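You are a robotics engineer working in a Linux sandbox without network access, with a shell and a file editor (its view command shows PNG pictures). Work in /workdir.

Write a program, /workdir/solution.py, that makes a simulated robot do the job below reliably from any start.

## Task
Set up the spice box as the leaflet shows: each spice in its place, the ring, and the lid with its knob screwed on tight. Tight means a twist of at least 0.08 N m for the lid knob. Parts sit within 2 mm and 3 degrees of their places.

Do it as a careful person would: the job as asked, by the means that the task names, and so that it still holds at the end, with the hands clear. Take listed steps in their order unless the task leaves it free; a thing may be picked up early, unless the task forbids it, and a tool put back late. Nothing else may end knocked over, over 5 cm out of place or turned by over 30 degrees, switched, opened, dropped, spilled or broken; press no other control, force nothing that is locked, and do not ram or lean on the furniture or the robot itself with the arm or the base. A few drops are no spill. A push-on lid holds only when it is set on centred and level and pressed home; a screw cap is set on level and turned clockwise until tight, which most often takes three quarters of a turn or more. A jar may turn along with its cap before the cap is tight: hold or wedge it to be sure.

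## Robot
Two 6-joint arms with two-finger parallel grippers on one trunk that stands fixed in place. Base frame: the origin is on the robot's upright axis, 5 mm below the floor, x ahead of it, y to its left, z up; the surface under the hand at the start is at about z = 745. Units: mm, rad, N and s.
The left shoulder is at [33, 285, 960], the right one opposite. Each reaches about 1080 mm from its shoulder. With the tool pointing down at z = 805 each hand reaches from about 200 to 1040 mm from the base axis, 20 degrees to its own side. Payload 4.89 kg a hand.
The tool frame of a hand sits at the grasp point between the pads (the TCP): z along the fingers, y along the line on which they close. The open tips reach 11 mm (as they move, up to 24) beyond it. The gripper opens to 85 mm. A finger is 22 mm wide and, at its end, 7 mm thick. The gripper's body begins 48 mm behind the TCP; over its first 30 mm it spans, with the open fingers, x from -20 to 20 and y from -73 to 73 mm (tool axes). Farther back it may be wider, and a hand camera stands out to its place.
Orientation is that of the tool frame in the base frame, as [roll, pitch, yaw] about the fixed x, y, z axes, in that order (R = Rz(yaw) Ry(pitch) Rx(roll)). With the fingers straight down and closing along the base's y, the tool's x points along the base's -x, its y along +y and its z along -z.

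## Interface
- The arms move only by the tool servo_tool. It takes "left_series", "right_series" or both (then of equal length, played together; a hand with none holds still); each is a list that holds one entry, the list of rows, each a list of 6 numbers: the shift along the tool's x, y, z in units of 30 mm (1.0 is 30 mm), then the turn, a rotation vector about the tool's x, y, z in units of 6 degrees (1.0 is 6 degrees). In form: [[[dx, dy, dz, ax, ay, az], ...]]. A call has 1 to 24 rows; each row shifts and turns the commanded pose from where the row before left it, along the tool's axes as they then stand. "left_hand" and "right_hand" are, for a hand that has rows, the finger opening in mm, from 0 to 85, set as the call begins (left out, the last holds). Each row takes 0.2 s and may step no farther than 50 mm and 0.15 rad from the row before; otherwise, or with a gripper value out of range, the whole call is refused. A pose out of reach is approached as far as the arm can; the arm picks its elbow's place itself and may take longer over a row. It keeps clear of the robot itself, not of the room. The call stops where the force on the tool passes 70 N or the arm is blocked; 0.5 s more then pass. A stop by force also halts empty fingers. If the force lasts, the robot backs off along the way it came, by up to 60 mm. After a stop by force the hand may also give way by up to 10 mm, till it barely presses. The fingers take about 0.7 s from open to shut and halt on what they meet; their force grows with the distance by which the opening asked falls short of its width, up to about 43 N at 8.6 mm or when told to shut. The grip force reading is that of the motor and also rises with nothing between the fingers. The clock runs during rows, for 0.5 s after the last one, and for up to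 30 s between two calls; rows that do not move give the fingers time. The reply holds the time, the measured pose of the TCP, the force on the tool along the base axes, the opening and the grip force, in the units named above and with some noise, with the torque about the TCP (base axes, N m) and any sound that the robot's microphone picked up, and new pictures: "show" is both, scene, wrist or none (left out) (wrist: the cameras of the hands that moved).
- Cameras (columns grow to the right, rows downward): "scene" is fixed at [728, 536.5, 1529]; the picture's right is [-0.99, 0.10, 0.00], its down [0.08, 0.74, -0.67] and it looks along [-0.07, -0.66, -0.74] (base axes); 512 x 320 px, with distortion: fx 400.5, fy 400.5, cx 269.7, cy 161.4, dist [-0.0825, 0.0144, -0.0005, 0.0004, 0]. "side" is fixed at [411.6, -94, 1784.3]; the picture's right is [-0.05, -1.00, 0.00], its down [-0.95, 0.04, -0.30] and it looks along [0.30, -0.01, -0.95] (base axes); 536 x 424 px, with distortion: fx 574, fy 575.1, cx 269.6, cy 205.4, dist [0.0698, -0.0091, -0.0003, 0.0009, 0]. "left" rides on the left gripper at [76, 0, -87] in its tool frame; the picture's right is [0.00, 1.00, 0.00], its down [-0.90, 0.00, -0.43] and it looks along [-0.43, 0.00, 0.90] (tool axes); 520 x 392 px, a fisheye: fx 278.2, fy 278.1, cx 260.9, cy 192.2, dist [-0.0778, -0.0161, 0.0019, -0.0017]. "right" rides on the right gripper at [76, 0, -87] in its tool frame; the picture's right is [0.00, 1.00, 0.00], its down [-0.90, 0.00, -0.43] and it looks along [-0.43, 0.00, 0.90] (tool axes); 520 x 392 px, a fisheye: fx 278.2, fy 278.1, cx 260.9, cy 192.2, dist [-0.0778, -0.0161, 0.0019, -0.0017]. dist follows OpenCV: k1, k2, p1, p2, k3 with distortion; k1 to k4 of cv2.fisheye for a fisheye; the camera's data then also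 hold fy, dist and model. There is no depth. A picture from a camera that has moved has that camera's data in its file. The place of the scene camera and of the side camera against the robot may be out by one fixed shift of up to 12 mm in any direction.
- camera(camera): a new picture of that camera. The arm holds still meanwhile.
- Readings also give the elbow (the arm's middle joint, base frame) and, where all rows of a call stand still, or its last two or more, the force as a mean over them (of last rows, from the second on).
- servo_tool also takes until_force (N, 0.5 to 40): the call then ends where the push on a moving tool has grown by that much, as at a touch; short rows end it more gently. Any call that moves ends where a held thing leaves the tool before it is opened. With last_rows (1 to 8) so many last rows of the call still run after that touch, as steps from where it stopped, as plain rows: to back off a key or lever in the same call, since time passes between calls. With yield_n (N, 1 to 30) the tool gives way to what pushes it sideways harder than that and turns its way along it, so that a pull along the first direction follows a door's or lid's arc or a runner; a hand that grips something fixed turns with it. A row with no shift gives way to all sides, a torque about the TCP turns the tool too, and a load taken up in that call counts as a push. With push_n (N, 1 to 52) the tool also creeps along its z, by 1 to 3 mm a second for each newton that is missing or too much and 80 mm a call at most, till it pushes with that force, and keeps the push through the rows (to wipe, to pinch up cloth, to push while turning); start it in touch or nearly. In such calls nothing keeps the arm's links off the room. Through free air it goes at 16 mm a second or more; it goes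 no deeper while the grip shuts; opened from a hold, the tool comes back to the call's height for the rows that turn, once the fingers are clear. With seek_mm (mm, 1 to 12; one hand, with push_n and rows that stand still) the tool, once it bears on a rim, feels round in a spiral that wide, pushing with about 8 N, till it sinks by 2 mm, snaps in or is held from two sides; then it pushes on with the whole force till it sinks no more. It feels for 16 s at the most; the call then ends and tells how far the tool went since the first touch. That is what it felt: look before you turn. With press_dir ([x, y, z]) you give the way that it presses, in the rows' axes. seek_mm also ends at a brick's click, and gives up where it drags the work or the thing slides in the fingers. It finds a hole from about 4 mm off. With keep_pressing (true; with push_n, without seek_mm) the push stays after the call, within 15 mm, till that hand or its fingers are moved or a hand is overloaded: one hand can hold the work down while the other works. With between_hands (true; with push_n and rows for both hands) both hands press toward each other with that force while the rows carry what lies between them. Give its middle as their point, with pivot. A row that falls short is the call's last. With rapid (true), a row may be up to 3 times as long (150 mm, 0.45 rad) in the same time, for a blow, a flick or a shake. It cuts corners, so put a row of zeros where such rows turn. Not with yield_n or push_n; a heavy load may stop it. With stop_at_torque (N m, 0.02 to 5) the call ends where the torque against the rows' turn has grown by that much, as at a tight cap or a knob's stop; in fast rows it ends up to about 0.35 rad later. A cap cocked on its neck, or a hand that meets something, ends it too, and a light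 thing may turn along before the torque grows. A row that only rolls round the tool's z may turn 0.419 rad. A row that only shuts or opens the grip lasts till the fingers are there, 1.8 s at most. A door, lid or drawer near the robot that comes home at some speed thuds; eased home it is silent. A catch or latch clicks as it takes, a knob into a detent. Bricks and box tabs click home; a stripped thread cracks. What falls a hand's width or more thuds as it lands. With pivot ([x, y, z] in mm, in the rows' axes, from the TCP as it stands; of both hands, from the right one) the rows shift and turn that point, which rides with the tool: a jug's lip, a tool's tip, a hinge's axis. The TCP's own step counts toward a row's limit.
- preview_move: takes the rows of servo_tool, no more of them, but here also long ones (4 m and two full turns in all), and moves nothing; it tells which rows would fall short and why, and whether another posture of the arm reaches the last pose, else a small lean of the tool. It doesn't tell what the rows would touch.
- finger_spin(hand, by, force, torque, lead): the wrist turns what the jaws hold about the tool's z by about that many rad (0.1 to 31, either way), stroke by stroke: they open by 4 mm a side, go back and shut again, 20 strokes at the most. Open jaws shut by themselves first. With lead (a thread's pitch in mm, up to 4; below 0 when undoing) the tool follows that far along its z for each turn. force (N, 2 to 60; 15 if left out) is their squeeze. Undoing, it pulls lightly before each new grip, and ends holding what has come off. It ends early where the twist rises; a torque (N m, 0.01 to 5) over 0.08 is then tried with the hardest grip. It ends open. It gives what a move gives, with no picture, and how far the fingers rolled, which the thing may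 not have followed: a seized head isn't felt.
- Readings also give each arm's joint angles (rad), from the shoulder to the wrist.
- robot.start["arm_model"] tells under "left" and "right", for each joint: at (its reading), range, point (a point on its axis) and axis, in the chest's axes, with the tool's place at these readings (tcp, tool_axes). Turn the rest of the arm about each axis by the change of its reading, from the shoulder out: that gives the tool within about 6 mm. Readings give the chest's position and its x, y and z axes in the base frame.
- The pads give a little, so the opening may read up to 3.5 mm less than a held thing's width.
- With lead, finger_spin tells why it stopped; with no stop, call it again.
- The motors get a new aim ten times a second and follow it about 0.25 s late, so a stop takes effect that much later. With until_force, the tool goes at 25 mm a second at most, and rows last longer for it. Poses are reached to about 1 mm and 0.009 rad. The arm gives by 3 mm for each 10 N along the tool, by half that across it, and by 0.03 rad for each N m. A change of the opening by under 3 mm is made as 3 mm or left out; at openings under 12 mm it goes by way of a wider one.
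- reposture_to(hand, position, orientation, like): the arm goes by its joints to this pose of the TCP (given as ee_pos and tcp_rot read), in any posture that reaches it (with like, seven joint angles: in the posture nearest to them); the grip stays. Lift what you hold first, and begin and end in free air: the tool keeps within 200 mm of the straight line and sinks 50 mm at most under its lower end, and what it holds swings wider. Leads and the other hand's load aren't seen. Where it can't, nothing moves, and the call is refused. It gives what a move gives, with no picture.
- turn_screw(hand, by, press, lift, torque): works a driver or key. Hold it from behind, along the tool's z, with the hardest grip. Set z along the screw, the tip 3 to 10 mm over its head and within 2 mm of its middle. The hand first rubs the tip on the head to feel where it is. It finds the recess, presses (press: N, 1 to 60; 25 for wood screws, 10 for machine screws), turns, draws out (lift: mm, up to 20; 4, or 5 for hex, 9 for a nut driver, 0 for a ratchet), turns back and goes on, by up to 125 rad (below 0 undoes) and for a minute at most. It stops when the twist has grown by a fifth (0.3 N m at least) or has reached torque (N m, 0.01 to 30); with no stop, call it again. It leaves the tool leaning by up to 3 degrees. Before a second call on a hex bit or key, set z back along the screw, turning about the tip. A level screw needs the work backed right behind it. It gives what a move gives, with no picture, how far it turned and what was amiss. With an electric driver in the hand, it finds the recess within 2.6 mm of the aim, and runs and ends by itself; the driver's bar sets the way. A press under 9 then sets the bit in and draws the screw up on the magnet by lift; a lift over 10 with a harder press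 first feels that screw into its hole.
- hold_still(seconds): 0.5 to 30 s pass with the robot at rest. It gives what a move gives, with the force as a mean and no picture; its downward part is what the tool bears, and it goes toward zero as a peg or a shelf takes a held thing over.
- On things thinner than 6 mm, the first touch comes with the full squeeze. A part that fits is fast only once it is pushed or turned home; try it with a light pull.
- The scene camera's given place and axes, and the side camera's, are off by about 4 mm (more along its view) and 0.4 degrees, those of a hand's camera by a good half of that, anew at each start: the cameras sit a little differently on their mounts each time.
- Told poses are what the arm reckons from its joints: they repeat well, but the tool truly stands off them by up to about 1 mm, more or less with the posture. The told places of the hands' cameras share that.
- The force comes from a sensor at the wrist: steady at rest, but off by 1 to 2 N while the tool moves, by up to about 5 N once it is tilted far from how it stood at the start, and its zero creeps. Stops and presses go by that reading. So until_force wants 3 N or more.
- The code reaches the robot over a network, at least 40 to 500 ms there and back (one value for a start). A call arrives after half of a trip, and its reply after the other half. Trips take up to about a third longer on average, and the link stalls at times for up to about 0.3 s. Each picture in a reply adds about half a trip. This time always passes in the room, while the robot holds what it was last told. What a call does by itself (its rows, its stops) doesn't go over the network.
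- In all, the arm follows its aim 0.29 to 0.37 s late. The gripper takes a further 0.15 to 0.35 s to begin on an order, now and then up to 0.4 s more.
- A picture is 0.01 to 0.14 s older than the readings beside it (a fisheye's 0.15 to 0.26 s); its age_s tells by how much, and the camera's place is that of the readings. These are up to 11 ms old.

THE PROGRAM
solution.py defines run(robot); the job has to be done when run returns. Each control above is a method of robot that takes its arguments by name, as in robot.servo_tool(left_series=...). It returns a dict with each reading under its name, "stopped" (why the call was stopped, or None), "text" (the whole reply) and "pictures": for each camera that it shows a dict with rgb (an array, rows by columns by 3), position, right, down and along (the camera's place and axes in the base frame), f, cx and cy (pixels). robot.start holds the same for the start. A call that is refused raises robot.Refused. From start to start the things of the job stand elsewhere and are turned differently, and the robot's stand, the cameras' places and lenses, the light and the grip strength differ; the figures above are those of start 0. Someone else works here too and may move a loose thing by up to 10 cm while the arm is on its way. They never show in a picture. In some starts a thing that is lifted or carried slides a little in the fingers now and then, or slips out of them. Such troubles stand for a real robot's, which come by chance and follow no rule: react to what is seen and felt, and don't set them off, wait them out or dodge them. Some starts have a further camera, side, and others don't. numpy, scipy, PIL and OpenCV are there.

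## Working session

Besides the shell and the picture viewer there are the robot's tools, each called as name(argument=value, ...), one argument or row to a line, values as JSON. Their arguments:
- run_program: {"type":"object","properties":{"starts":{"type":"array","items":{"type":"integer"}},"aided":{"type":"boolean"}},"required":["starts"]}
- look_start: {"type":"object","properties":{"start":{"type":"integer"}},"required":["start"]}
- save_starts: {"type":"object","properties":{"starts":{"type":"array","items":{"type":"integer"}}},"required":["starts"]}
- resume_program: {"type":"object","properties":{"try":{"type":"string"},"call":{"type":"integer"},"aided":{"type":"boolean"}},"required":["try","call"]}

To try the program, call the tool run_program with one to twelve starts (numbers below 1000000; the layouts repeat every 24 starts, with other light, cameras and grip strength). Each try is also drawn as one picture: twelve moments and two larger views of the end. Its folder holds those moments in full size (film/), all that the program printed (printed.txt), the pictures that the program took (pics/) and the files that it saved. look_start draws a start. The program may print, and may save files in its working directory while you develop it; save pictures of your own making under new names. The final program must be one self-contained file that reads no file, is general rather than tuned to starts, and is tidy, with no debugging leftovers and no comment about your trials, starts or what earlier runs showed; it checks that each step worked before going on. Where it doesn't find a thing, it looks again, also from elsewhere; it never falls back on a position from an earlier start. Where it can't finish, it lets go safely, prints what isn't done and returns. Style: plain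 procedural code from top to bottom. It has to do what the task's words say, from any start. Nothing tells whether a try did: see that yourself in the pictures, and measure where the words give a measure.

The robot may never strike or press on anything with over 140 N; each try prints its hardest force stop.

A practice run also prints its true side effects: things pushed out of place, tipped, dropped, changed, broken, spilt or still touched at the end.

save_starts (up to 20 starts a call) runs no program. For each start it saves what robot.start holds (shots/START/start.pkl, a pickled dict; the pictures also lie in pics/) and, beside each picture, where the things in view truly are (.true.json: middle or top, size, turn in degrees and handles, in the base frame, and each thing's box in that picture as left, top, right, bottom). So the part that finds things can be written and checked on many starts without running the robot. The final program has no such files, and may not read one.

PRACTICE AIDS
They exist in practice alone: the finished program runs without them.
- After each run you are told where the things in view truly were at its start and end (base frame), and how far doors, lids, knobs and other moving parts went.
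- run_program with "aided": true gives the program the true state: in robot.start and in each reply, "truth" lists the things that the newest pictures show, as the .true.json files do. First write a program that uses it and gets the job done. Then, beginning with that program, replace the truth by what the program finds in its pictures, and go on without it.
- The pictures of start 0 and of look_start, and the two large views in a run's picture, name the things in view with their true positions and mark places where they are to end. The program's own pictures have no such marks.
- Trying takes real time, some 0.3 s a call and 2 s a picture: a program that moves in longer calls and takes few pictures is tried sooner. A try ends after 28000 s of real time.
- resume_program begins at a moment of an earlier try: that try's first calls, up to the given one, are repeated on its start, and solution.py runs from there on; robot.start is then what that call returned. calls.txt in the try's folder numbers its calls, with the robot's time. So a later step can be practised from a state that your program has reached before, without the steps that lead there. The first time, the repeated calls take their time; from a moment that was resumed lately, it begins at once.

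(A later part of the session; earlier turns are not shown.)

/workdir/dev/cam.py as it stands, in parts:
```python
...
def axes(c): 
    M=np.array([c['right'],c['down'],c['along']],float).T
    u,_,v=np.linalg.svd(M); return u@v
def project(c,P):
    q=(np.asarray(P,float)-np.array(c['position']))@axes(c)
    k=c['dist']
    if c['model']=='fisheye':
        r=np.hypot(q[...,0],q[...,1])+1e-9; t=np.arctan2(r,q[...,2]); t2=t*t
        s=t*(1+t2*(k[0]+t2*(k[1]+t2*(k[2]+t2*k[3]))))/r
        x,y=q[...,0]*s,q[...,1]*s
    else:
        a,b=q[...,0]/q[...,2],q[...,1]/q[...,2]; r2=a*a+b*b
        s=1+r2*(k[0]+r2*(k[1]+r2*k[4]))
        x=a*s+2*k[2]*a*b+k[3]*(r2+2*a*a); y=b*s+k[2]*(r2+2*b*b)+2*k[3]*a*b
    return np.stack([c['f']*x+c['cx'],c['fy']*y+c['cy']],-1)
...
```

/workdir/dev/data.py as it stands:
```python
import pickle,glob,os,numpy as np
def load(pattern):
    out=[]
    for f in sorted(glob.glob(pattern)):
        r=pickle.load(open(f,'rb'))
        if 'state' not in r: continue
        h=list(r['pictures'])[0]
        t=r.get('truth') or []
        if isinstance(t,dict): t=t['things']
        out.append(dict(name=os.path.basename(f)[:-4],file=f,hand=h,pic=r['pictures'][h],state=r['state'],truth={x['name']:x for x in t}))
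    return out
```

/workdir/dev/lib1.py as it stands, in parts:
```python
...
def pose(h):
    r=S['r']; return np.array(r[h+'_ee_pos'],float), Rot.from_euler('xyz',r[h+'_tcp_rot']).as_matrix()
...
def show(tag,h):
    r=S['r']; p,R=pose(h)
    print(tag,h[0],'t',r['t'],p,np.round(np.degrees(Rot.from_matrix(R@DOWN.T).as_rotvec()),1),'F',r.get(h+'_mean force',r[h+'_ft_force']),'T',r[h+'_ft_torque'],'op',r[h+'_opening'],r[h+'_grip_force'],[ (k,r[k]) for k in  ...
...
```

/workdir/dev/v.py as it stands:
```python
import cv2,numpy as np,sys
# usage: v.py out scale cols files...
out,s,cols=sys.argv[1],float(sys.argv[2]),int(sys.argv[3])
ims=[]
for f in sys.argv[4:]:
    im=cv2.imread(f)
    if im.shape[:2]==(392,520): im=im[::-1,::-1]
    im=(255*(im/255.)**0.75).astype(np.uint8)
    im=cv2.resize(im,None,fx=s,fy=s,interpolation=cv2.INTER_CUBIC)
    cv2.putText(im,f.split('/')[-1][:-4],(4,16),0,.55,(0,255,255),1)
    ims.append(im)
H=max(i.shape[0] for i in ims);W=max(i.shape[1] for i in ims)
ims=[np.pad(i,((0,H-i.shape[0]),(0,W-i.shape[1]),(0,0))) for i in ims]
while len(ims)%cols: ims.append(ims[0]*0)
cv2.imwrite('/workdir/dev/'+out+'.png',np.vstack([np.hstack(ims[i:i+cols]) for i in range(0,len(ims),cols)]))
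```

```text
move err [-0.1 -0.5  0.5] r t 56.3 [ 879.9 -158.5  872.5] [ 0.1  0.1 12.3] F [-0.59, -0.64, -0.38] T [0.05, -0.08, 0.03] op 70.3 0.1 []
move err [-0.1  0.3  0. ] r t 58.9 [ 657.3 -284.5  907. ] [ 0.  -0.1  5.9] F [-0.96, -0.54, -0.56] T [0.0, -0.02, 0.02] op 70.3 0.0 []
move err [ 0.4 -0.6 -0.2] r t 60.8 [ 677.4 -328.6  871.8] [0.  0.  5.9] F [-0.67, -0.6, -0.41] T [-0.03, -0.17, 0.0] op 70.3 0.0 []
move err [-0.5  0.1  0.2] r t 62.8 [ 616.1 -421.1  907.2] [ 0.1 -0.1 -3.3] F [-1.24, -0.54, -0.36] T [0.02, -0.09, 0.01] op 70.3 0.0 []
move err [-0.4  0.1 -0.6] r t 64.7 [ 628.6 -466.9  871.4] [ 0.1 -0.1 -3.3] F [-0.29, -0.46, -0.36] T [0.01, -0.08, 0.01] op 70.3 0.1 []
move err [ 0.7  0.2 -0.3] r t 68.7 [711.1 147.7 906.7] [ 0.1  0.3 26.3] F [-0.5, 0.14, 0.16] T [0.08, -0.08, 0.01] op 70.3 0.1 []
move err [ 0.9  0.2 -0.1] r t 70.5 [744.9 114.2 871.9] [-0.  -0.2 26.9] F [-0.3, -0.11, -0.28] T [-0.05, -0.15, 0.01] op 70.3 0.2 []

start 46: the program ran to its end; ended at 86 s after 51 calls; force stops 0; side effects: none; picture: runs/010_start46/film.png
truly, at the start (base frame, mm): spice tin middle [667.0, -215.0, 783.0], turned -91.0 degrees; salt cup middle [838.0, 7.0, 776.0], turned 89.0 degrees; turmeric cup middle [835.0, -163.0, 776.0], turned 89.0 degrees; mustard cup middle [831.0, -418.0, 776.0], turned 89.0 degrees; chilli cup middle [898.0, 105.0, 774.0], turned -7.0 degrees; coriander cup middle [847.0, -532.0, 776.0], turned -75.0 degrees; cardamom cup middle [836.0, -78.0, 776.0], turned 89.0 degrees; clove cup middle [833.0, -333.0, 776.0], turned 89.0 degrees; sealing ring middle [663.0, 49.0, 763.0], turned -56.0 degrees; glazed lid middle [664.0, -455.0, 774.0], turned 89.0 degrees; lid knob middle [831.0, -227.0, 771.0], turned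 61.0 degrees; spice board middle [719.0, -216.0, 752.0], turned -91.0 degrees; napkin middle [773.0, 272.0, 772.0], its own corners [[896.0, 229.0, 748.0], [774.0, 260.0, 748.0], [707.0, 218.0, 748.0], [801.0, 373.0, 750.0]], 20% lying open; spice box leaflet middle [981.0, -220.0, 880.0], turned -91.0 degrees; pump cover middle [565.0, 490.0, 760.0], turned 89.0 degrees
truly, at the end (base frame, mm): spice tin middle [667.0, -215.0, 783.0], turned -91.0 degrees; salt cup middle [838.0, 7.0, 776.0], turned 89.0 degrees; turmeric cup middle [835.0, -163.0, 776.0], turned 89.0 degrees; mustard cup middle [831.0, -418.0, 776.0], turned 89.0 degrees; chilli cup middle [898.0, 105.0, 774.0], turned -7.0 degrees; coriander cup middle [847.0, -532.0, 776.0], turned -75.0 degrees; cardamom cup middle [836.0, -78.0, 776.0], turned 89.0 degrees; clove cup middle [833.0, -333.0, 776.0], turned 89.0 degrees; sealing ring middle [663.0, 49.0, 763.0], turned -56.0 degrees; glazed lid middle [664.0, -455.0, 774.0], turned 89.0 degrees; lid knob middle [831.0, -227.0, 771.0], turned 61.0 degrees; napkin middle [773.0, 272.0, 772.0], its own corners [[896.0, 229.0, 748.0], [774.0, 260.0, 748.0], [707.0, 218.0, 748.0], [801.0, 373.0, 750.0]], 20% lying open; spice board middle [719.0, -216.0, 752.0], turned -91.0 degrees; pump impeller middle [480.0, 492.0, 763.0], turned 109.0 degrees; pump cover middle [565.0, 490.0, 760.0], turned 89.0 degrees; bearing ring middle [650.0, 489.0, 752.0], turned 89.0 degrees
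5] r t 25.3 [ 686.1 -215.4  971.5] [-0.1 12.2 -0.1] F [0.34, -1.35, 0.28] T [0.13, 0.14, -0.03] op 85.2 0.1 []
move err [-0.3  0.   0.2] r t 27.8 [ 666.7 -215.   882.2] [0.  0.1 0. ] F [1.06, -0.47, 0.02] T [0.07, 0.06, 0.02] op 85.2 0.1 []
move err [ 0.5  0.  -0.5] r t 31.8 [ 667.5 -215.   906.5] [-0.1 -0.1 79.9] F [0.05, -1.2, -0.6] T [0.21, 0.04, 0.0] op 85.2 0.1 []
move err [ 0.5 -0.1 -0.2] r t 37.7 [ 667.5 -215.1  906.8] [ -0.   -0.2 -79.8] F [-0.61, -0.98, -0.22] T [0.19, -0.11, 0.01] op 85.2 0.0 []
move err [ 0.2  0.1 -0.5] r t 41.8 [ 647.2 -214.9  946.5] [  0.2 -14.9   0. ] F [-0.21, -0.23, -0.38] T [0.02, -0.02, 0.02] op 85.2 0.0 []
move err [-0.9  0.7 -1.4] r t 45.0 [ 499.1 -419.3  998.6] [ 0.3 -0.2  0. ] F [-0.46, -1.15, -0.32] T [0.12, 0.1, 0.01] op 85.2 0.0 []
move err [ 0.  -0.4  0. ] l t 49.0 [894.7 151.9 917. ] [  0.1  -0.1 -14.4] F [0.27, 0.33, 0.78] T [-0.16, -0.02, -0.01] op 70.5 0.1 []
move err [-0.  -0.  -0.2] l t 51.5 [890.8 106.8 881.5] [ -0.5  -4.8 -14.4] F [-0.08, 0.03, 0.88] T [-0.08, -0.08, 0.01] op 70.5 0.0 []
move err [-0.3  0.5 -0.9] l t 56.0 [ 449.7  420.5 1049.1] [-0.1  0.  -0.2] F [-0.96, 0.42, 1.02] T [0.02, -0.02, -0.01] op 70.5 0.1 []
move err [-0.5 -0.6 -0.7] r t 59.0 [ 814.  -289.9  916.3] [0.  0.3 4.2] F [0.32, -0.41, 0.18] T [0.13, 0.0, 0.0] op 70.5 0.1 []
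move err [ 0.  -1.  -0.2] r t 61.5 [ 833.  -334.   881.8] [-0.2 -0.2  4.6] F [0.24, -0.39, 0.29] T [-0.03, 0.03, 0.02] op 70.5 0.0 []
move err [ 0.3 -0.2  0.2] r t 64.9 [809.  -39.4 917.2] [-0.  -0.  16.4] F [0.2, -0.09, 0.41] T [0.05, 0.09, 0.01] op 70.5 0.1 []
move err [ 0.6 -0.1  0.7] r t 67.4 [836.6 -78.1 882.7] [-0.1  0.1 16.4] F [0.09, -0.57, 0.07] T [0.01, 0.04, 0.01] op 70.5 0.0 []
move err [0.4 0.2 0.4] r t 70.2 [ 808.9 -185.   917.4] [ 0.  -0.1 10.1] F [-0.37, -1.08, 0.23] T [0.11, 0.01, 0.0] op 70.5 0.1 []
move err [ 0.8 -0.4  0.2] r t 72.6 [ 831.8 -227.4  882.2] [ 0.  -0.1 10.1] F [0.46, -0.31, -0.12] T [-0.01, 0.06, 0.0] op 70.5 0.1 []
move err [-0.2  0.5 -0.8] r t 75.8 [ 650.6 -408.9  916.2] [ 0.1 -0.  -2.2] F [-0.64, -0.68, -0.09] T [0.07, 0.01, 0.0] op 70.5 0.0 []
move err [-0.4  0.7 -0.6] r t 78.3 [ 663.6 -454.3  881.4] [ 0.1 -0.  -2.2] F [-0.43, -0.49, 0.25] T [0.0, -0.08, 0.01] op 70.5 0.0 []
move err [1.6 0.6 0. ] r t 82.8 [631.1  83.2 917. ] [ 0.1  0.  26.1] F [0.05, -0.63, 0.01] T [0.27, 0.05, 0.0] op 70.5 0.1 []
move err [ 1.1 -0.3 -0.2] r t 85.2 [664.1  48.7 881.8] [ 0.1 -0.1 26.6] F [-0.01, -0.71, 0.35] T [0.14, -0.05, 0.01] op 70.5 0.0 []

start 47: the program ran to its end; ended at 74 s after 53 calls; force stops 0; side effects: none; picture: runs/010_start47/film.png
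truly, at the start (base frame, mm): spice tin middle [715.0, -22.0, 784.0], turned -79.0 degrees; salt cup middle [834.0, 232.0, 777.0], turned 101.0 degrees; turmeric cup middle [880.0, 37.0, 777.0], turned 94.0 degrees; mustard cup middle [918.0, -185.0, 777.0], turned 101.0 degrees; chilli cup middle [806.0, 329.0, 777.0], turned 142.0 degrees; coriander cup middle [935.0, -268.0, 777.0], turned 101.0 degrees; cardamom cup middle [851.0, 148.0, 777.0], turned 101.0 degrees; clove cup middle [901.0, -102.0, 777.0], turned 101.0 degrees; sealing ring middle [608.0, 251.0, 764.0], turned 24.0 degrees; glazed lid middle [771.0, -332.0, 775.0], turned 76.0 degrees; lid knob middle [880.0, -32.0, 772.0], turned -72.0 degrees; napkin middle [715.0, 477.0, 773.0], its own corners [[844.0, 461.0, 749.0], [718.0, 465.0, 749.0], [662.0, 410.0, 749.0], [721.0, 582.0, 751.0]], 20% lying open
truly, at the end (base frame, mm): spice tin middle [715.0, -22.0, 784.0], turned -79.0 degrees; salt cup middle [834.0, 232.0, 777.0], turned 101.0 degrees; turmeric cup middle [880.0, 37.0, 777.0], turned 94.0 degrees; mustard cup middle [918.0, -185.0, 777.0], turned 101.0 degrees; chilli cup middle [806.0, 329.0, 777.0], turned 142.0 degrees; coriander cup middle [935.0, -268.0, 777.0], turned 101.0 degrees; cardamom cup middle [851.0, 148.0, 777.0], turned 101.0 degrees; clove cup middle [901.0, -102.0, 777.0], turned 101.0 degrees; sealing ring middle [608.0, 251.0, 764.0], turned 24.0 degrees; glazed lid middle [771.0, -332.0, 775.0], turned 76.0 degrees; lid knob middle [880.0, -32.0, 772.0], turned -72.0 degrees; napkin middle [715.0, 477.0, 773.0], its own corners [[844.0, 461.0, 749.0], [718.0, 465.0, 749.0], [662.0, 410.0, 749.0], [721.0, 582.0, 751.0]], 20% lying open; spice board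 middle [766.0, -11.0, 753.0], turned -79.0 degrees; pump cover middle [465.0, 646.0, 761.0], turned 101.0 degrees; pump impeller middle [382.0, 629.0, 764.0], turned 121.0 degrees; bearing ring middle [549.0, 663.0, 753.0], turned 101.0 degrees
22.1 908.3] [-0.1 -0.1 80.2] F [-0.47, 0.16, -0.31] T [-0.09, -0.07, -0.01] op 85.2 0.0 []
move err [ 0.8 -0.2  0.3] r t 29.0 [715.8 -22.2 908.3] [ -0.1  -0.2 -79.9] F [-0.35, 0.63, -0.23] T [-0.09, -0.08, 0.02] op 85.2 0.1 []
move err [-0.1  0.5  0.6] r t 32.2 [694.9 -21.5 948.6] [  0.  -15.   -0.2] F [-0.15, -0.06, -0.79] T [-0.06, -0.06, -0.03] op 85.2 0.0 []
move err [0.2 0.2 0.3] r t 35.5 [ 500.2 -419.8 1000.3] [-0.  -0.1  0.2] F [-0.67, -0.74, -0.42] T [0.01, 0.04, 0.01] op 85.2 0.0 []
move err [ 0.1 -0.5 -0.5] l t 38.3 [795.  374.6 917.5] [ 0.  -0.  -4.7] F [0.6, 0.01, -0.09] T [-0.1, -0.01, 0.01] op 70.5 0.1 []
move err [-0.2 -0.2 -0.6] l t 39.9 [805.8 328.8 882.4] [ 0.  -0.  -4.7] F [-0.09, 0.02, -0.22] T [-0.05, -0.04, 0.01] op 70.5 0.1 []
move err [0.1 1.  0.9] l t 42.9 [ 450.1  421.  1050.9] [ 0.2  0.2 -0.3] F [-1.23, 0.31, 0.03] T [-0.01, -0.06, -0.01] op 70.5 0.0 []
move err [ 0.3 -0.3 -0. ] r t 46.2 [865.4 -65.1 917.5] [ 0.7 -5.1 14.4] F [0.15, 0.7, -0.27] T [-0.09, -0.1, -0.01] op 70.5 0.0 []
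move err [ 0.5  0.2 -0.1] r t 47.8 [ 894.3 -103.7  882.6] [ 0.7 -5.1 14.4] F [-0.07, -0.27, -0.54] T [-0.02, -0.07, 0.0] op 70.5 0.0 []
move err [ 0.8 -0.4  0.9] r t 51.2 [ 500.8 -420.4 1000.9] [-0.1  0.1 -0. ] F [-0.78, -0.18, -0.55] T [-0.06, 0.0, 0.01] op 70.0 0.1 []
move err [-0.7 -0.   0.8] l t 54.3 [846.  195.2 918.8] [ -0.    0.2 -13.1] F [0.47, -0.34, 0.1] T [-0.07, -0.03, 0.01] op 70.5 0.1 []
move err [-0.4  0.3  0.7] l t 55.9 [850.6 148.3 883.7] [ -0.1  -0.3 -13.6] F [-0.04, -0.28, -0.09] T [-0.01, -0.06, 0.0] op 70.5 0.2 []
move err [ 0.5 -0.3 -0.1] l t 59.3 [ 450.5  419.7 1049.9] [-0.2 -0.   0.1] F [-1.0, 0.4, -0.37] T [-0.02, -0.05, -0.02] op 70.5 0.0 []
move err [-0.8  0.9 -0. ] r t 62.8 [841.2   4.  917.5] [ 0.7 -4.8 17.7] F [-0.13, 0.44, -0.59] T [-0.05, -0.08, -0.02] op 70.5 0.0 []
move err [-0.   0.1  0.2] r t 64.4 [872.9 -34.2 882.9] [ 0.8 -4.8 17.7] F [-0.1, -0.09, -0.42] T [-0.03, -0.02, 0.01] op 70.5 0.1 []
move err [ 0.5 -0.2 -0.5] r t 66.8 [ 752.7 -288.7  917.5] [ 0.1 -0.1  5.2] F [-0.8, -0.08, -0.36] T [-0.04, -0.06, 0.0] op 70.5 0.0 []
move err [ 0.2 -0.1 -0.1] r t 68.4 [ 771.2 -332.1  882.9] [ 0.1 -0.1  5.2] F [0.08, -0.21, -0.76] T [-0.03, 0.05, 0.0] op 70.5 0.1 []
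move err [-0.1  0.3 -0.1] r t 72.4 [569.5 279.2 917.9] [ 0.   0.2 35.2] F [-0.78, 0.57, -0.12] T [-0.04, -0.06, 0.01] op 70.5 0.0 []
move err [ 1.1 -0.1  0. ] r t 74.0 [609.1 250.9 883. ] [ 0.1  0.1 35.7] F [-0.1, 0.17, -0.16] T [-0.06, -0.09, 0.0] op 70.5 0.0 []
```

```bash
cd /workdir; python dev/v.py a 0.75 4 runs/010_start47/my_0[1-7]*.png runs/010_start47/my_08*.png runs/010_start26/my_0[2367]*.png
```

```text
(no output)
```

View /workdir/dev/a.png

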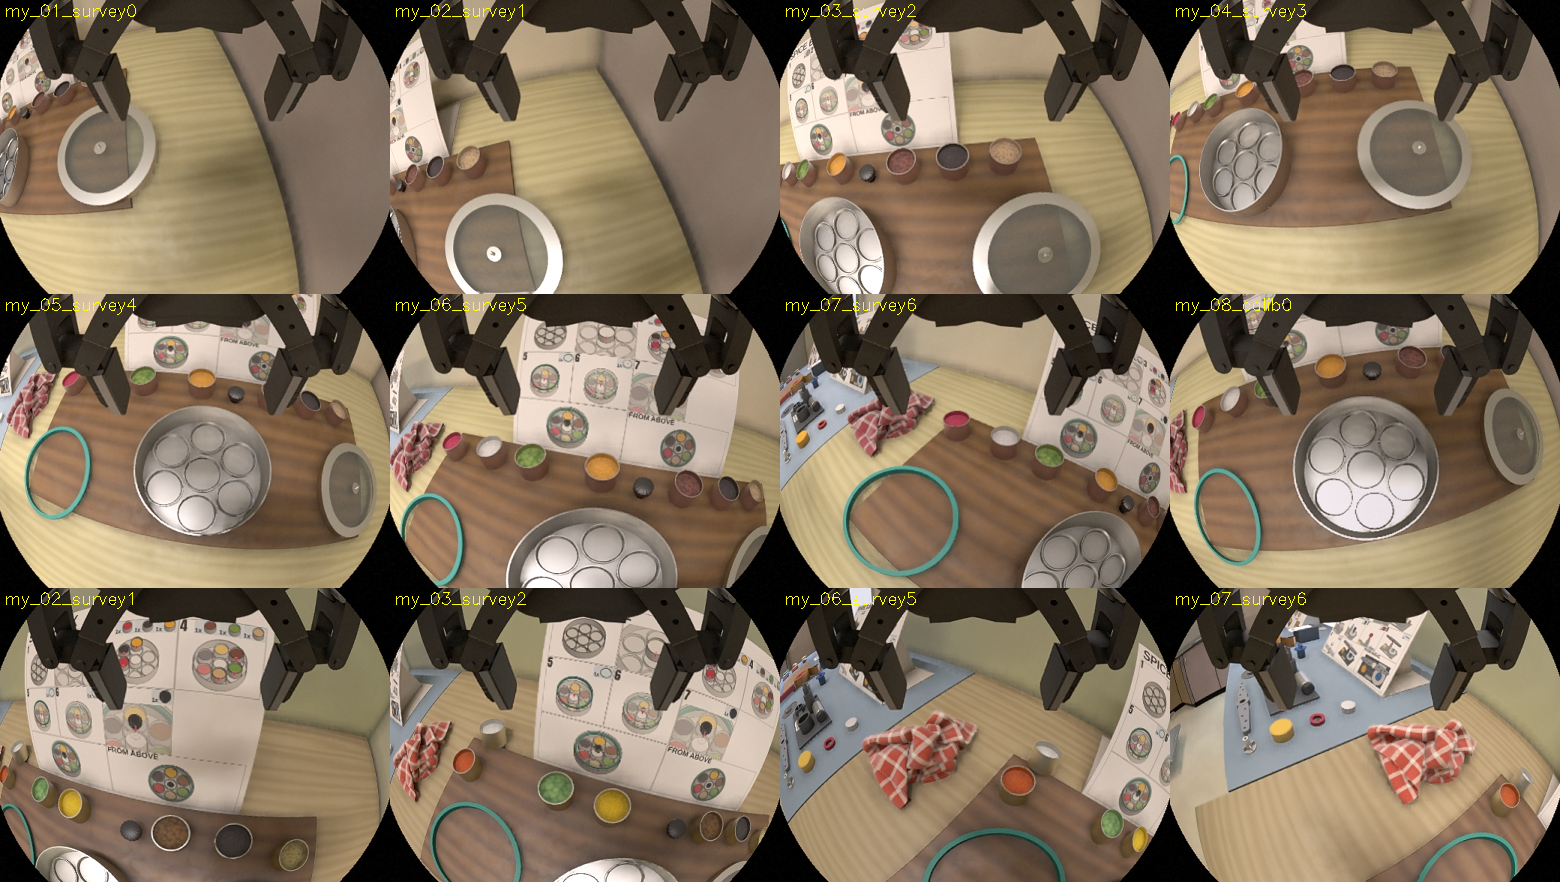

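```bash
cd /workdir; cat > dev/crop.py <<'E'
import sys; sys.path.insert(0,'/workdir/dev')
from cam import *; from data import load
import glob
def crops(pat,half,size,cols,out,key=None):
    ims=[]
    for d in load(pat):
        n=d['name'].split('_')[1][:-1]
        t=[v for k,v in d['truth'].items() if (key or n) in k and 'leaflet' not in k]
        if not t: continue
        c=np.array(t[0]['centre']); uv=project(d['pic'],c); s=278/np.linalg.norm(c-d['pic']['position'])*half
        k=size/(2*s); M=np.array([[-k,0,size/2+k*uv[0]],[0,-k,size/2+k*uv[1]]])
        im=cv2.warpAffine(d['pic']['rgb'][:,:,::-1],M,(size,size),flags=cv2.INTER_CUBIC)
        im=(255*(im/255.)**0.7).astype(np.uint8)
        cv2.putText(im,d['file'].split('/')[-2][-2:]+' '+n,(2,12),0,.45,(0,255,255),1); ims.append(im)
    while len(ims)%cols: ims.append(ims[0]*0)
    cv2.imwrite('/workdir/dev/'+out+'.png',np.vstack([np.hstack(ims[i:i+cols]) for i in range(0,len(ims),cols)]))
if __name__=='__main__':
    crops('runs/010_*/1[46]_*.pkl',42,190,8,'b')
    crops('runs/010_*/*knob1.pkl',28,250,6,'c','lid knob')
E
python dev/crop.py
```

```text
(no output)
```

View /workdir/dev/b.png

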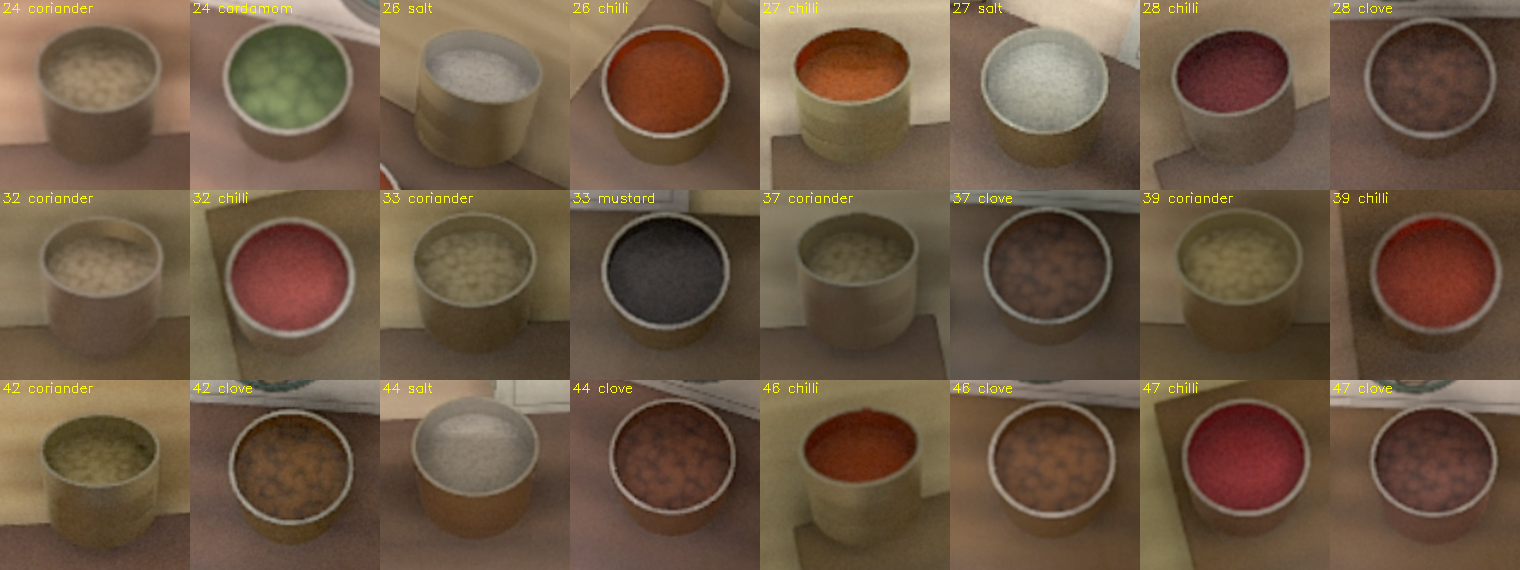

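View /workdir/dev/c.png

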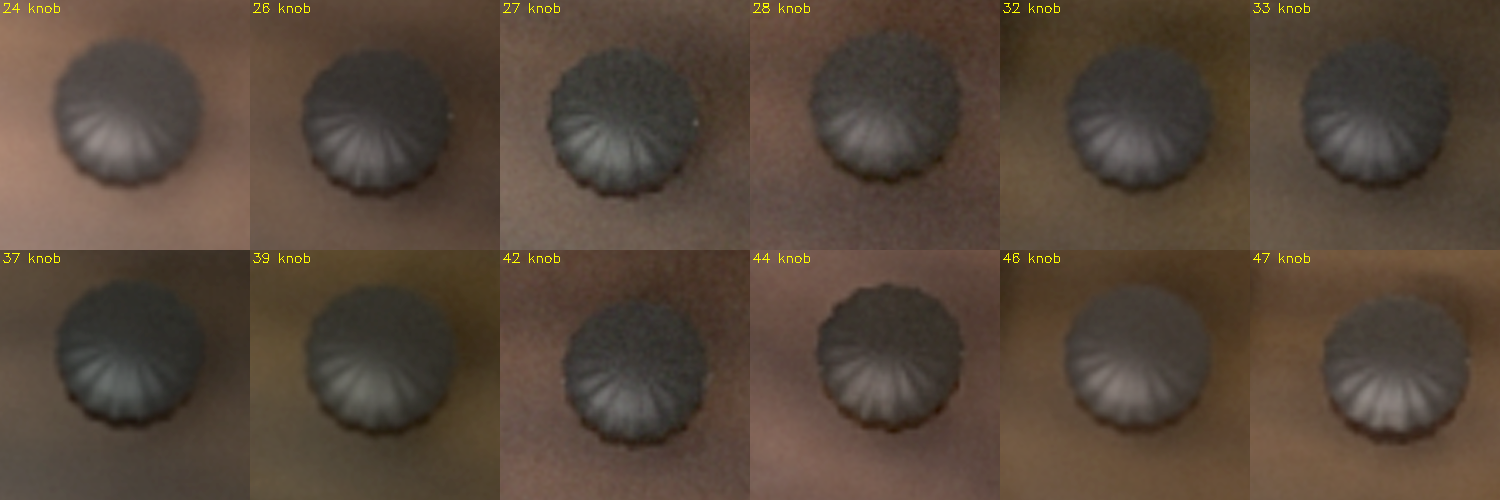

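```bash
cd /workdir; cat > dev/vis.py <<'E'
import cv2
import numpy as np
from scipy.optimize import least_squares, linear_sum_assignment
from scipy.spatial.transform import Rotation

UP = np.array([0.0, 0.0, 1.0])
SEAT_RADIUS = 64.0


def turn(vector):
    return Rotation.from_rotvec(vector).as_matrix()


def tip_reach(opening):
    return np.sqrt(57.5 ** 2 - (opening / 2 - 5.7) ** 2) - 33


def circle(radius, height, count, side=0, centre=(0.0, 0.0)):
    a = (np.arange(count) + 0.5) * 2 * np.pi / count
    out = np.c_[np.cos(a), np.sin(a), 0 * a]
    return np.c_[radius * out + [*centre, height], out, np.full(count, side)].astype(np.float32)


def pixels(view, q):
    """Picture coordinates of points given in the camera's frame."""
    r = np.hypot(q[..., 0], q[..., 1]) + 1e-6
    t = np.minimum(np.arctan2(r, q[..., 2]), 1.4)
    t2, k = t * t, view['dist']
    s = t * (1 + t2 * (k[0] + t2 * (k[1] + t2 * (k[2] + t2 * k[3])))) / r
    return view['f'] * s * q[..., 0] + view['cx'], view['fy'] * s * q[..., 1] + view['cy']


def project(view, points):
    return pixels(view, (points - view['position']) @ view['axes'])


def sample(image, u, v):
    flat = np.zeros((2, -(-u.size // 1024) * 1024), np.float32)
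    flat[0, :u.size], flat[1, :u.size] = u.ravel(), v.ravel()
    out = cv2.remap(image, flat[0].reshape(-1, 1024), flat[1].reshape(-1, 1024), cv2.INTER_LINEAR)
    return out.reshape(flat.shape[1], -1)[:u.size].reshape(*u.shape, -1)


def blank(view, points):
    hull = cv2.convexHull(np.stack(project(view, points), -1).round().astype(np.int32))
    cv2.fillConvexPoly(view['free'], hull, 0)


def make_view(picture, tcp, tool, opening):
    u, _, v = np.linalg.svd(np.array([picture['right'], picture['down'], picture['along']], float).T)
    view = {key: float(picture[key]) for key in ('f', 'fy', 'cx', 'cy')}
    view.update(dist=[float(k) for k in picture['dist']], rgb=np.asarray(picture['rgb'], np.float32),
                position=np.array(picture['position'], float), axes=u @ v, tcp=tcp, tool=tool, edges={})
    rows, columns = np.indices(view['rgb'].shape[:2])
    view['free'] = (np.hypot(columns - view['cx'], rows - view['cy']) < 0.93 * view['f']).astype(np.uint8)
    t, y = tip_reach(opening), opening / 2
    for depth, outline in [(11, [(y, t), (y + 8, t), (y + 8, t - 38), (y, t - 38)]),
                           (8, [(y + 6, t - 1), (y + 13, t - 2), (y + 16, t - 38), (y + 6, t - 38)]),
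                           (20, [(y + 1, t - 49), (y + 8, t - 38), (y + 18, t - 38), (y + 20, t - 48), (20, -90), (6, -90)]),
                           (14, [(y + 12, t - 38), (y + 38, t - 44), (y + 40, t - 54), (y / 4 + 62, -85), (20, -90)]),
                           (20, [(0, -48), (22, -48), (40, -80), (0, -80)])]:
        corners = np.array(outline, float)
        corners = np.vstack([corners + (np.roll(corners, -1, 0) - corners) * k / 4 for k in range(4)])
        for side in (1, -1):
            blank(view, tcp + np.array([[x, side * a, b] for x in (-depth, depth) for a, b in corners]) @ tool.T)
    return view


def edge_field(view, blur):
    """Per pixel: the direction of the local edge as a doubled angle, scaled by its contrast, and the visibility."""
    if blur not in view['edges']:
        free = cv2.erode(view['free'], np.ones((7, 7), np.uint8), borderValue=0).astype(np.float32)
        image = cv2.GaussianBlur(np.log(view['rgb'] + 25), (0, 0), 0.7)
        grey = image.mean(2, keepdims=True)
        image = np.dstack([grey, CHROMA * cv2.GaussianBlur(image - grey, (0, 0), 0.8)])
        gx, gy = cv2.Scharr(image, -1, 1, 0) / 32, cv2.Scharr(image, -1, 0, 1) / 32
        size = np.sqrt((gx * gx + gy * gy).sum(2)) + 1e-6
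        scale = free / (size * (cv2.GaussianBlur(size, (0, 0), 4) + FLOOR))
        field = np.dstack([(gx * gx - gy * gy).sum(2) * scale, 2 * (gx * gy).sum(2) * scale])
        view['edges'][blur] = np.dstack([cv2.GaussianBlur(field, (0, 0), blur), free])
    return view['edges'][blur]
CHROMA=1.0; FLOOR=0.006


def attitudes(poses):
    zero = np.zeros(len(poses))
    return turn(np.c_[poses[:, 3:5], zero]) @ turn(np.c_[zero, zero, poses[:, 5]])


def evidence(view, outline, poses, blur):
    """For each pose and outline point: how well an edge runs along it in the picture, and whether it shows."""
    same = np.ptp(poses[:, 3:], axis=0).max() == 0
    basis = (attitudes(poses[:1] if same else poses).transpose(0, 2, 1) @ view['axes']).astype(np.float32)
    q = outline[:, :3] @ basis + ((poses[:, None, :3] - view['position']) @ view['axes']).astype(np.float32)
    u, v = pixels(view, q)
    du, dv = pixels(view, q + np.cross(UP, outline[:, 3:6]).astype(np.float32) @ basis)
    du, dv = du - u, dv - v
    field = sample(edge_field(view, blur), u, v)
    facing = -(q * (outline[:, 3:6] @ basis)).sum(2)
    shown = field[..., 2] * (facing * outline[:, 6] >= 0)
    along = (field[..., 0] * (dv * dv - du * du) - field[..., 1] * 2 * du * dv) / (du * du + dv * dv + 1e-9)
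    return along * shown, shown
E
cat > dev/dd.py <<'E'
import sys; sys.path.insert(0,'/workdir/dev')
from vis import *
from data import load
import glob
def view_of(d):
    h=d['hand']; s=d['state']
    v=make_view(d['pic'],np.array(s[h+'_ee_pos'],float),Rotation.from_euler('xyz',s[h+'_tcp_rot']).as_matrix(),s[h+'_opening'])
    v['name']=d['name']; v['hand']=h; v['truth']=d['truth']; v['file']=d['file']; return v
def starts(pat='runs/010_*'):
    for f in sorted(glob.glob(pat)):
        D=load(f+'/*.pkl'); T={}
        for d in D: T.update(d['truth'])
        yield f.split('start')[-1],[view_of(d) for d in D],T
E
cat > /tmp/a.py <<'E'
import sys; sys.path.insert(0,'/workdir/dev')
from dd import *
s,V,T=next(starts('runs/010_start47'))
print(T['spice tin'],T['salt cup'])
ims=[]
for v in [V[8],V[13],V[21]]:
    f=edge_field(v,0.6); m=np.hypot(f[...,0],f[...,1])
    a=(v['rgb'][:,:,::-1]*(0.5+0.5*f[...,2:])).astype(np.uint8); b=np.repeat(np.clip(m*110,0,255).astype(np.uint8)[...,None],3,2)
    ims.append(np.vstack([a[::-1,::-1],b[::-1,::-1]]))
cv2.imwrite('dev/a.png',np.hstack(ims))
E
python /tmp/a.py
```

```text
{'name': 'spice tin', 'centre': [715.0, -22.0, 784.0], 'size': [196.0, 196.0, 52.0], 'yaw': -79.0, 'tilt': 0, 'foot_top_z': [758.0, 810.0]} {'name': 'salt cup', 'centre': [834.0, 232.0, 777.0], 'size': [52.0, 52.0, 38.0], 'yaw': 101.0, 'tilt': 0, 'foot_top_z': [758.0, 796.0]}
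```

View /workdir/dev/a.png

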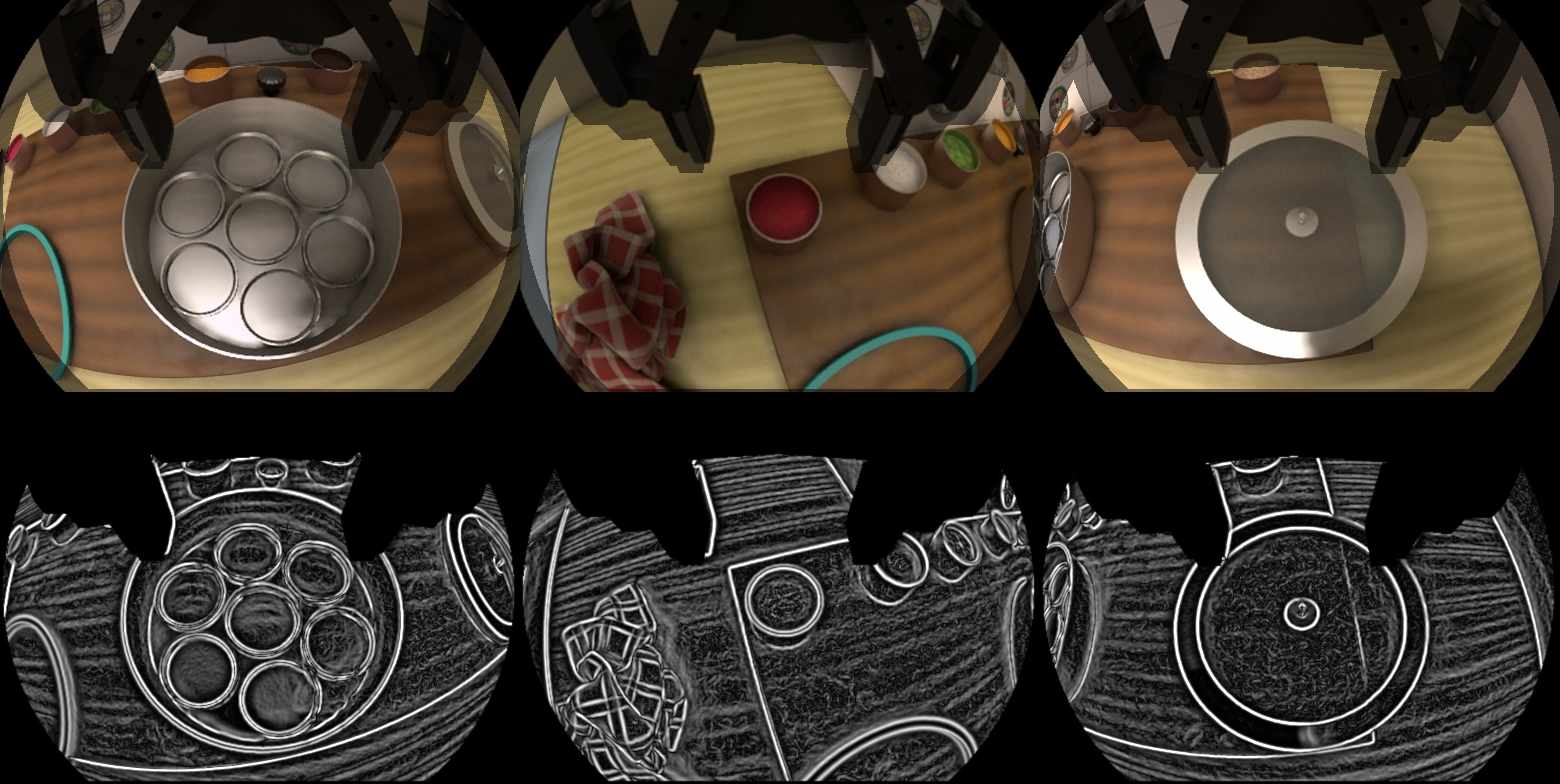

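```bash
cd /workdir; python - <<'E'
s=open('dev/vis.py').read()
s=s[:s.index('def evidence(')]
s=s.replace("[(11, [(y, t), (y + 8, t), (y + 8, t - 38), (y, t - 38)]),","[(11, [(y - 2, t), (y + 8, t), (y + 8, t - 38), (y - 2, t - 38)]),")
s+='''def draw(view, outline, poses):
    """Pixels and unit normals of an outline at each pose, and whether each point faces the camera as it must to show."""
    same = np.ptp(poses[:, 3:], axis=0).max() == 0
    basis = attitudes(poses[:1] if same else poses).transpose(0, 2, 1) @ view['axes']
    origin = (poses[:, None, :3] - view['position']) @ view['axes']
    if len(poses) > 1:
        basis, origin = basis.astype(np.float32), origin.astype(np.float32)
    q = outline[:, :3] @ basis + origin
    u, v = pixels(view, q)
    u2, v2 = pixels(view, q + (0.2 * outline[:, [4, 3, 5]] * np.float32([-1, 1, 0])) @ basis)
    length = np.hypot(u2 - u, v2 - v) + 1e-9
    facing = (q * (outline[:, 3:6] @ basis)).sum(2) * outline[:, 6] <= 0
    return u, v, (v2 - v) / length, (u - u2) / length, facing


def evidence(view, u, v, nu, nv, blur):
    """How strongly an edge runs across the given normals, and whether the pixels are in free view."""
    field = sample(edge_field(view, blur), u, v)
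    return field[..., 0] * (nu * nu - nv * nv) + field[..., 1] * 2 * nu * nv, field[..., 2] > 0.99


def support(views, outline, poses, blur):
    """For each pose, the mean evidence along the outline and in how many whole views' worth it shows."""
    total, shown = np.zeros(len(poses)), np.zeros(len(poses))
    for view in views:
        u, v, nu, nv, facing = draw(view, outline, poses)
        edge, free = evidence(view, u, v, nu, nv, blur)
        total += (np.tanh(edge) * (free & facing)).sum(1)
        shown += (free & facing).sum(1)
    whole = np.where(outline[:, 6] == 0, 1, 0.5).sum()
    return total / (shown + 0.5 * whole), shown / whole


def trace(view, outline, pose, window):
    """Finds the edge next to each point of the outline; gives the points, their edge pixels, normals and weights."""
    u, v, nu, nv, facing = (a[0][:, None] for a in draw(view, outline, pose[None]))
    offsets = np.arange(-2 * window, 2 * window + 0.01, 0.1)
    edge, free = evidence(view, u + nu * offsets, v + nv * offsets, nu, nv, TB)
    peak = (edge[:, 1:-1] > edge[:, :-2]) & (edge[:, 1:-1] >= edge[:, 2:])
    worth = np.where(peak, np.tanh(edge[:, 1:-1]), 0) * np.exp(-0.5 * (offsets[1:-1] / window) ** 2)
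    shift = offsets[1:-1][worth.argmax(1)][:, None]
    good = (worth.max(1) > 0.1) & free.all(1) & facing[:, 0]
    return outline[good, :3], np.c_[u + nu * shift, v + nv * shift][good], np.c_[nu, nv][good], np.sqrt(worth.max(1)[good])
TB=1.0


def misfit(view, marks, pose):
    points, spots, normals, weights = marks
    drawn = np.stack(project(view, pose[:3] + points @ attitudes(pose[None])[0].T), -1)
    return ((drawn - spots) * normals).sum(1) * weights


def refine(views, outline, pose, slack, windows=(4, 2.5, 1.5, 1.5)):
    """Fits the pose to the edges; slack tells how far each of its six numbers is expected to be off."""
    start, slack, x = np.array(pose, float), np.array(slack, float), np.zeros(6)
    for window in windows:
        marks = [trace(view, outline, start + x * slack, window) for view in views]
        x = least_squares(lambda x: np.concatenate([misfit(v, m, start + x * slack) for v, m in zip(views, marks)] + [x]),
                          x, loss='cauchy', f_scale=window / 3, max_nfev=12).x
    return start + x * slack


def remounted(view, mount):
    """The view with the camera shifted and turned on its mount, in the tool's axes."""
    return dict(view, position=view['position'] + view['tool'] @ mount[:3], axes=turn(view['tool'] @ mount[3:]) @ view['axes'])


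def calibrate(views, outline, pose):
    """Finds how the camera sits on its mount from several views of one thing."""
    slack = np.array([3, 3, 3, 0.005, 0.005, 0.005, 9, 9, 9, 0.01, 0.01, 0.1])
    x = np.zeros(12)

    def residuals(x):
        mount, change = np.split(x * slack, 2)
        return np.concatenate([misfit(remounted(v, mount), m, pose + change) for v, m in zip(views, marks)] + [2 * x])
    for window in (6, 4, 2.5, 1.5, 1.5):
        mount, change = np.split(x * slack, 2)
        marks = [trace(remounted(view, mount), outline, pose + change, window) for view in views]
        x = least_squares(residuals, x, loss='soft_l1', f_scale=window / 3, max_nfev=12).x
    mount, change = np.split(x * slack, 2)
    return mount, pose + change, np.median(np.abs(residuals(x)))
'''
open('dev/vis.py','w').write(s)
E
cat > /tmp/a.py <<'E'
import sys,time,pickle; sys.path.insert(0,'/workdir/dev')
from dd import *
np.set_printoptions(precision=2,suppress=True,linewidth=150)
M={}
for s,V,T in starts():
    t=T['spice tin']; pose=np.array([*t['centre'][:2],t['foot_top_z'][1],0,0,np.radians(t['yaw']+90)],float)
    t0=time.time()
    m,p,e=calibrate(V[7:12]+V[3:5],circle(97.5,0,120),pose)
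    M[s]=(m,p)
    print(s,m[:3],np.degrees(m[3:]),(p-pose)[:3],np.degrees(p[3:5]),round(e,2),round(time.time()-t0,1))
pickle.dump(M,open('dev/mounts.pk','wb'))
E
python /tmp/a.py
```

```text
24 [-0.36 -0.96  1.78] [-0.17  0.03 -0.35] [-0.43 -2.2  -1.26] [ 0.05 -1.79] 0.42 0.4
26 [-0.7   1.07 -0.45] [ 0.18  0.13 -0.16] [-0.15 -0.75 -2.49] [-0.12 -0.84] 0.4 0.3
27 [0.03 0.86 0.72] [ 0.07 -0.23 -0.05] [-0.67 -0.35 -2.48] [ 0.13 -1.29] 0.43 0.4
28 [-6.87  2.73  5.58] [0.03 1.55 0.07] [ 0.42  0.69 -5.01] [-1.26 -0.72] 0.54 0.3
32 [ 0.59  2.7  -2.1 ] [ 0.11 -0.22 -0.08] [-0.6  -0.41  0.71] [ 0.06 -0.38] 0.3 0.4
33 [-0.21  2.03  0.41] [0.31 0.23 0.04] [-0.89 -0.12 -3.2 ] [ 0.01 -1.21] 0.45 0.3
37 [2.01 0.6  0.18] [-0.2   0.01 -0.16] [-0.9   0.63  1.15] [ 0.46 -0.52] 0.32 0.4
39 [-0.06 -0.72  2.8 ] [-0.21 -0.01 -0.19] [-0.69 -2.28 -0.23] [ 0.13 -1.83] 0.42 0.3
42 [-1.16  2.72 -6.06] [-0.01  0.06 -0.08] [ 0.08  0.55 -1.67] [-0.71 -1.16] 0.4 0.4
44 [ 1.83  1.89 -1.48] [-0.37  0.09  0.2 ] [-0.27 -0.17 -0.45] [-0.52 -1.2 ] 0.46 0.3
46 [ 1.48  3.04 -0.87] [-0.07  0.    0.09] [ 0.07 -0.01  0.76] [-0.22 -0.08] 0.29 0.3
47 [-0.76  1.92 -1.84] [-0.44 -0.12 -0.28] [-0.62  0.1   0.65] [-0.16 -1.04] 0.38 0.3
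```

```bash
cd /workdir; cat > dev/unroll.py <<'E'
import sys,time,pickle; sys.path.insert(0,'/workdir/dev')
from dd import *
def unroll(v,c,r0,r1,k=8,W=1500):
    a,r=np.meshgrid(np.arange(W)*2*np.pi/W-np.pi/2,r1-(np.arange(int((r1-r0)*k))+.5)/k)
    P=np.stack([c[0]+r*np.cos(a),c[1]+r*np.sin(a),c[2]+0*a],-1)
    u,w=project(v,P)
    im=cv2.remap(v['rgb'],u.astype(np.float32),w.astype(np.float32),cv2.INTER_CUBIC)
    im=np.ascontiguousarray((255*np.clip(im/255,0,1)**0.7).astype(np.uint8)[:,:,::-1])
    for rr in range(int(r0)+1,int(r1)+1):
        if rr%2==0: im[int((r1-rr)*k),:14 if rr%10==0 else 6]=(0,0,255)
    return np.pad(im,((0,3),(0,0),(0,0)))
if __name__=='__main__':
    M=pickle.load(open('dev/mounts.pk','rb')); ims=[]
    for s,V,T in starts('runs/010_start4[26]'):
        m,p=M[s]
        for i in (8,9): ims.append(unroll(remounted(V[i],m),p,90,104))
        t=T['glazed lid']; ims.append(unroll(remounted(V[21],m),[*t['centre'][:2],p[2]-32],79,108,5))
    cv2.imwrite('dev/a.png',np.vstack(ims))
E
python dev/unroll.py
```

```text
(no output)
```

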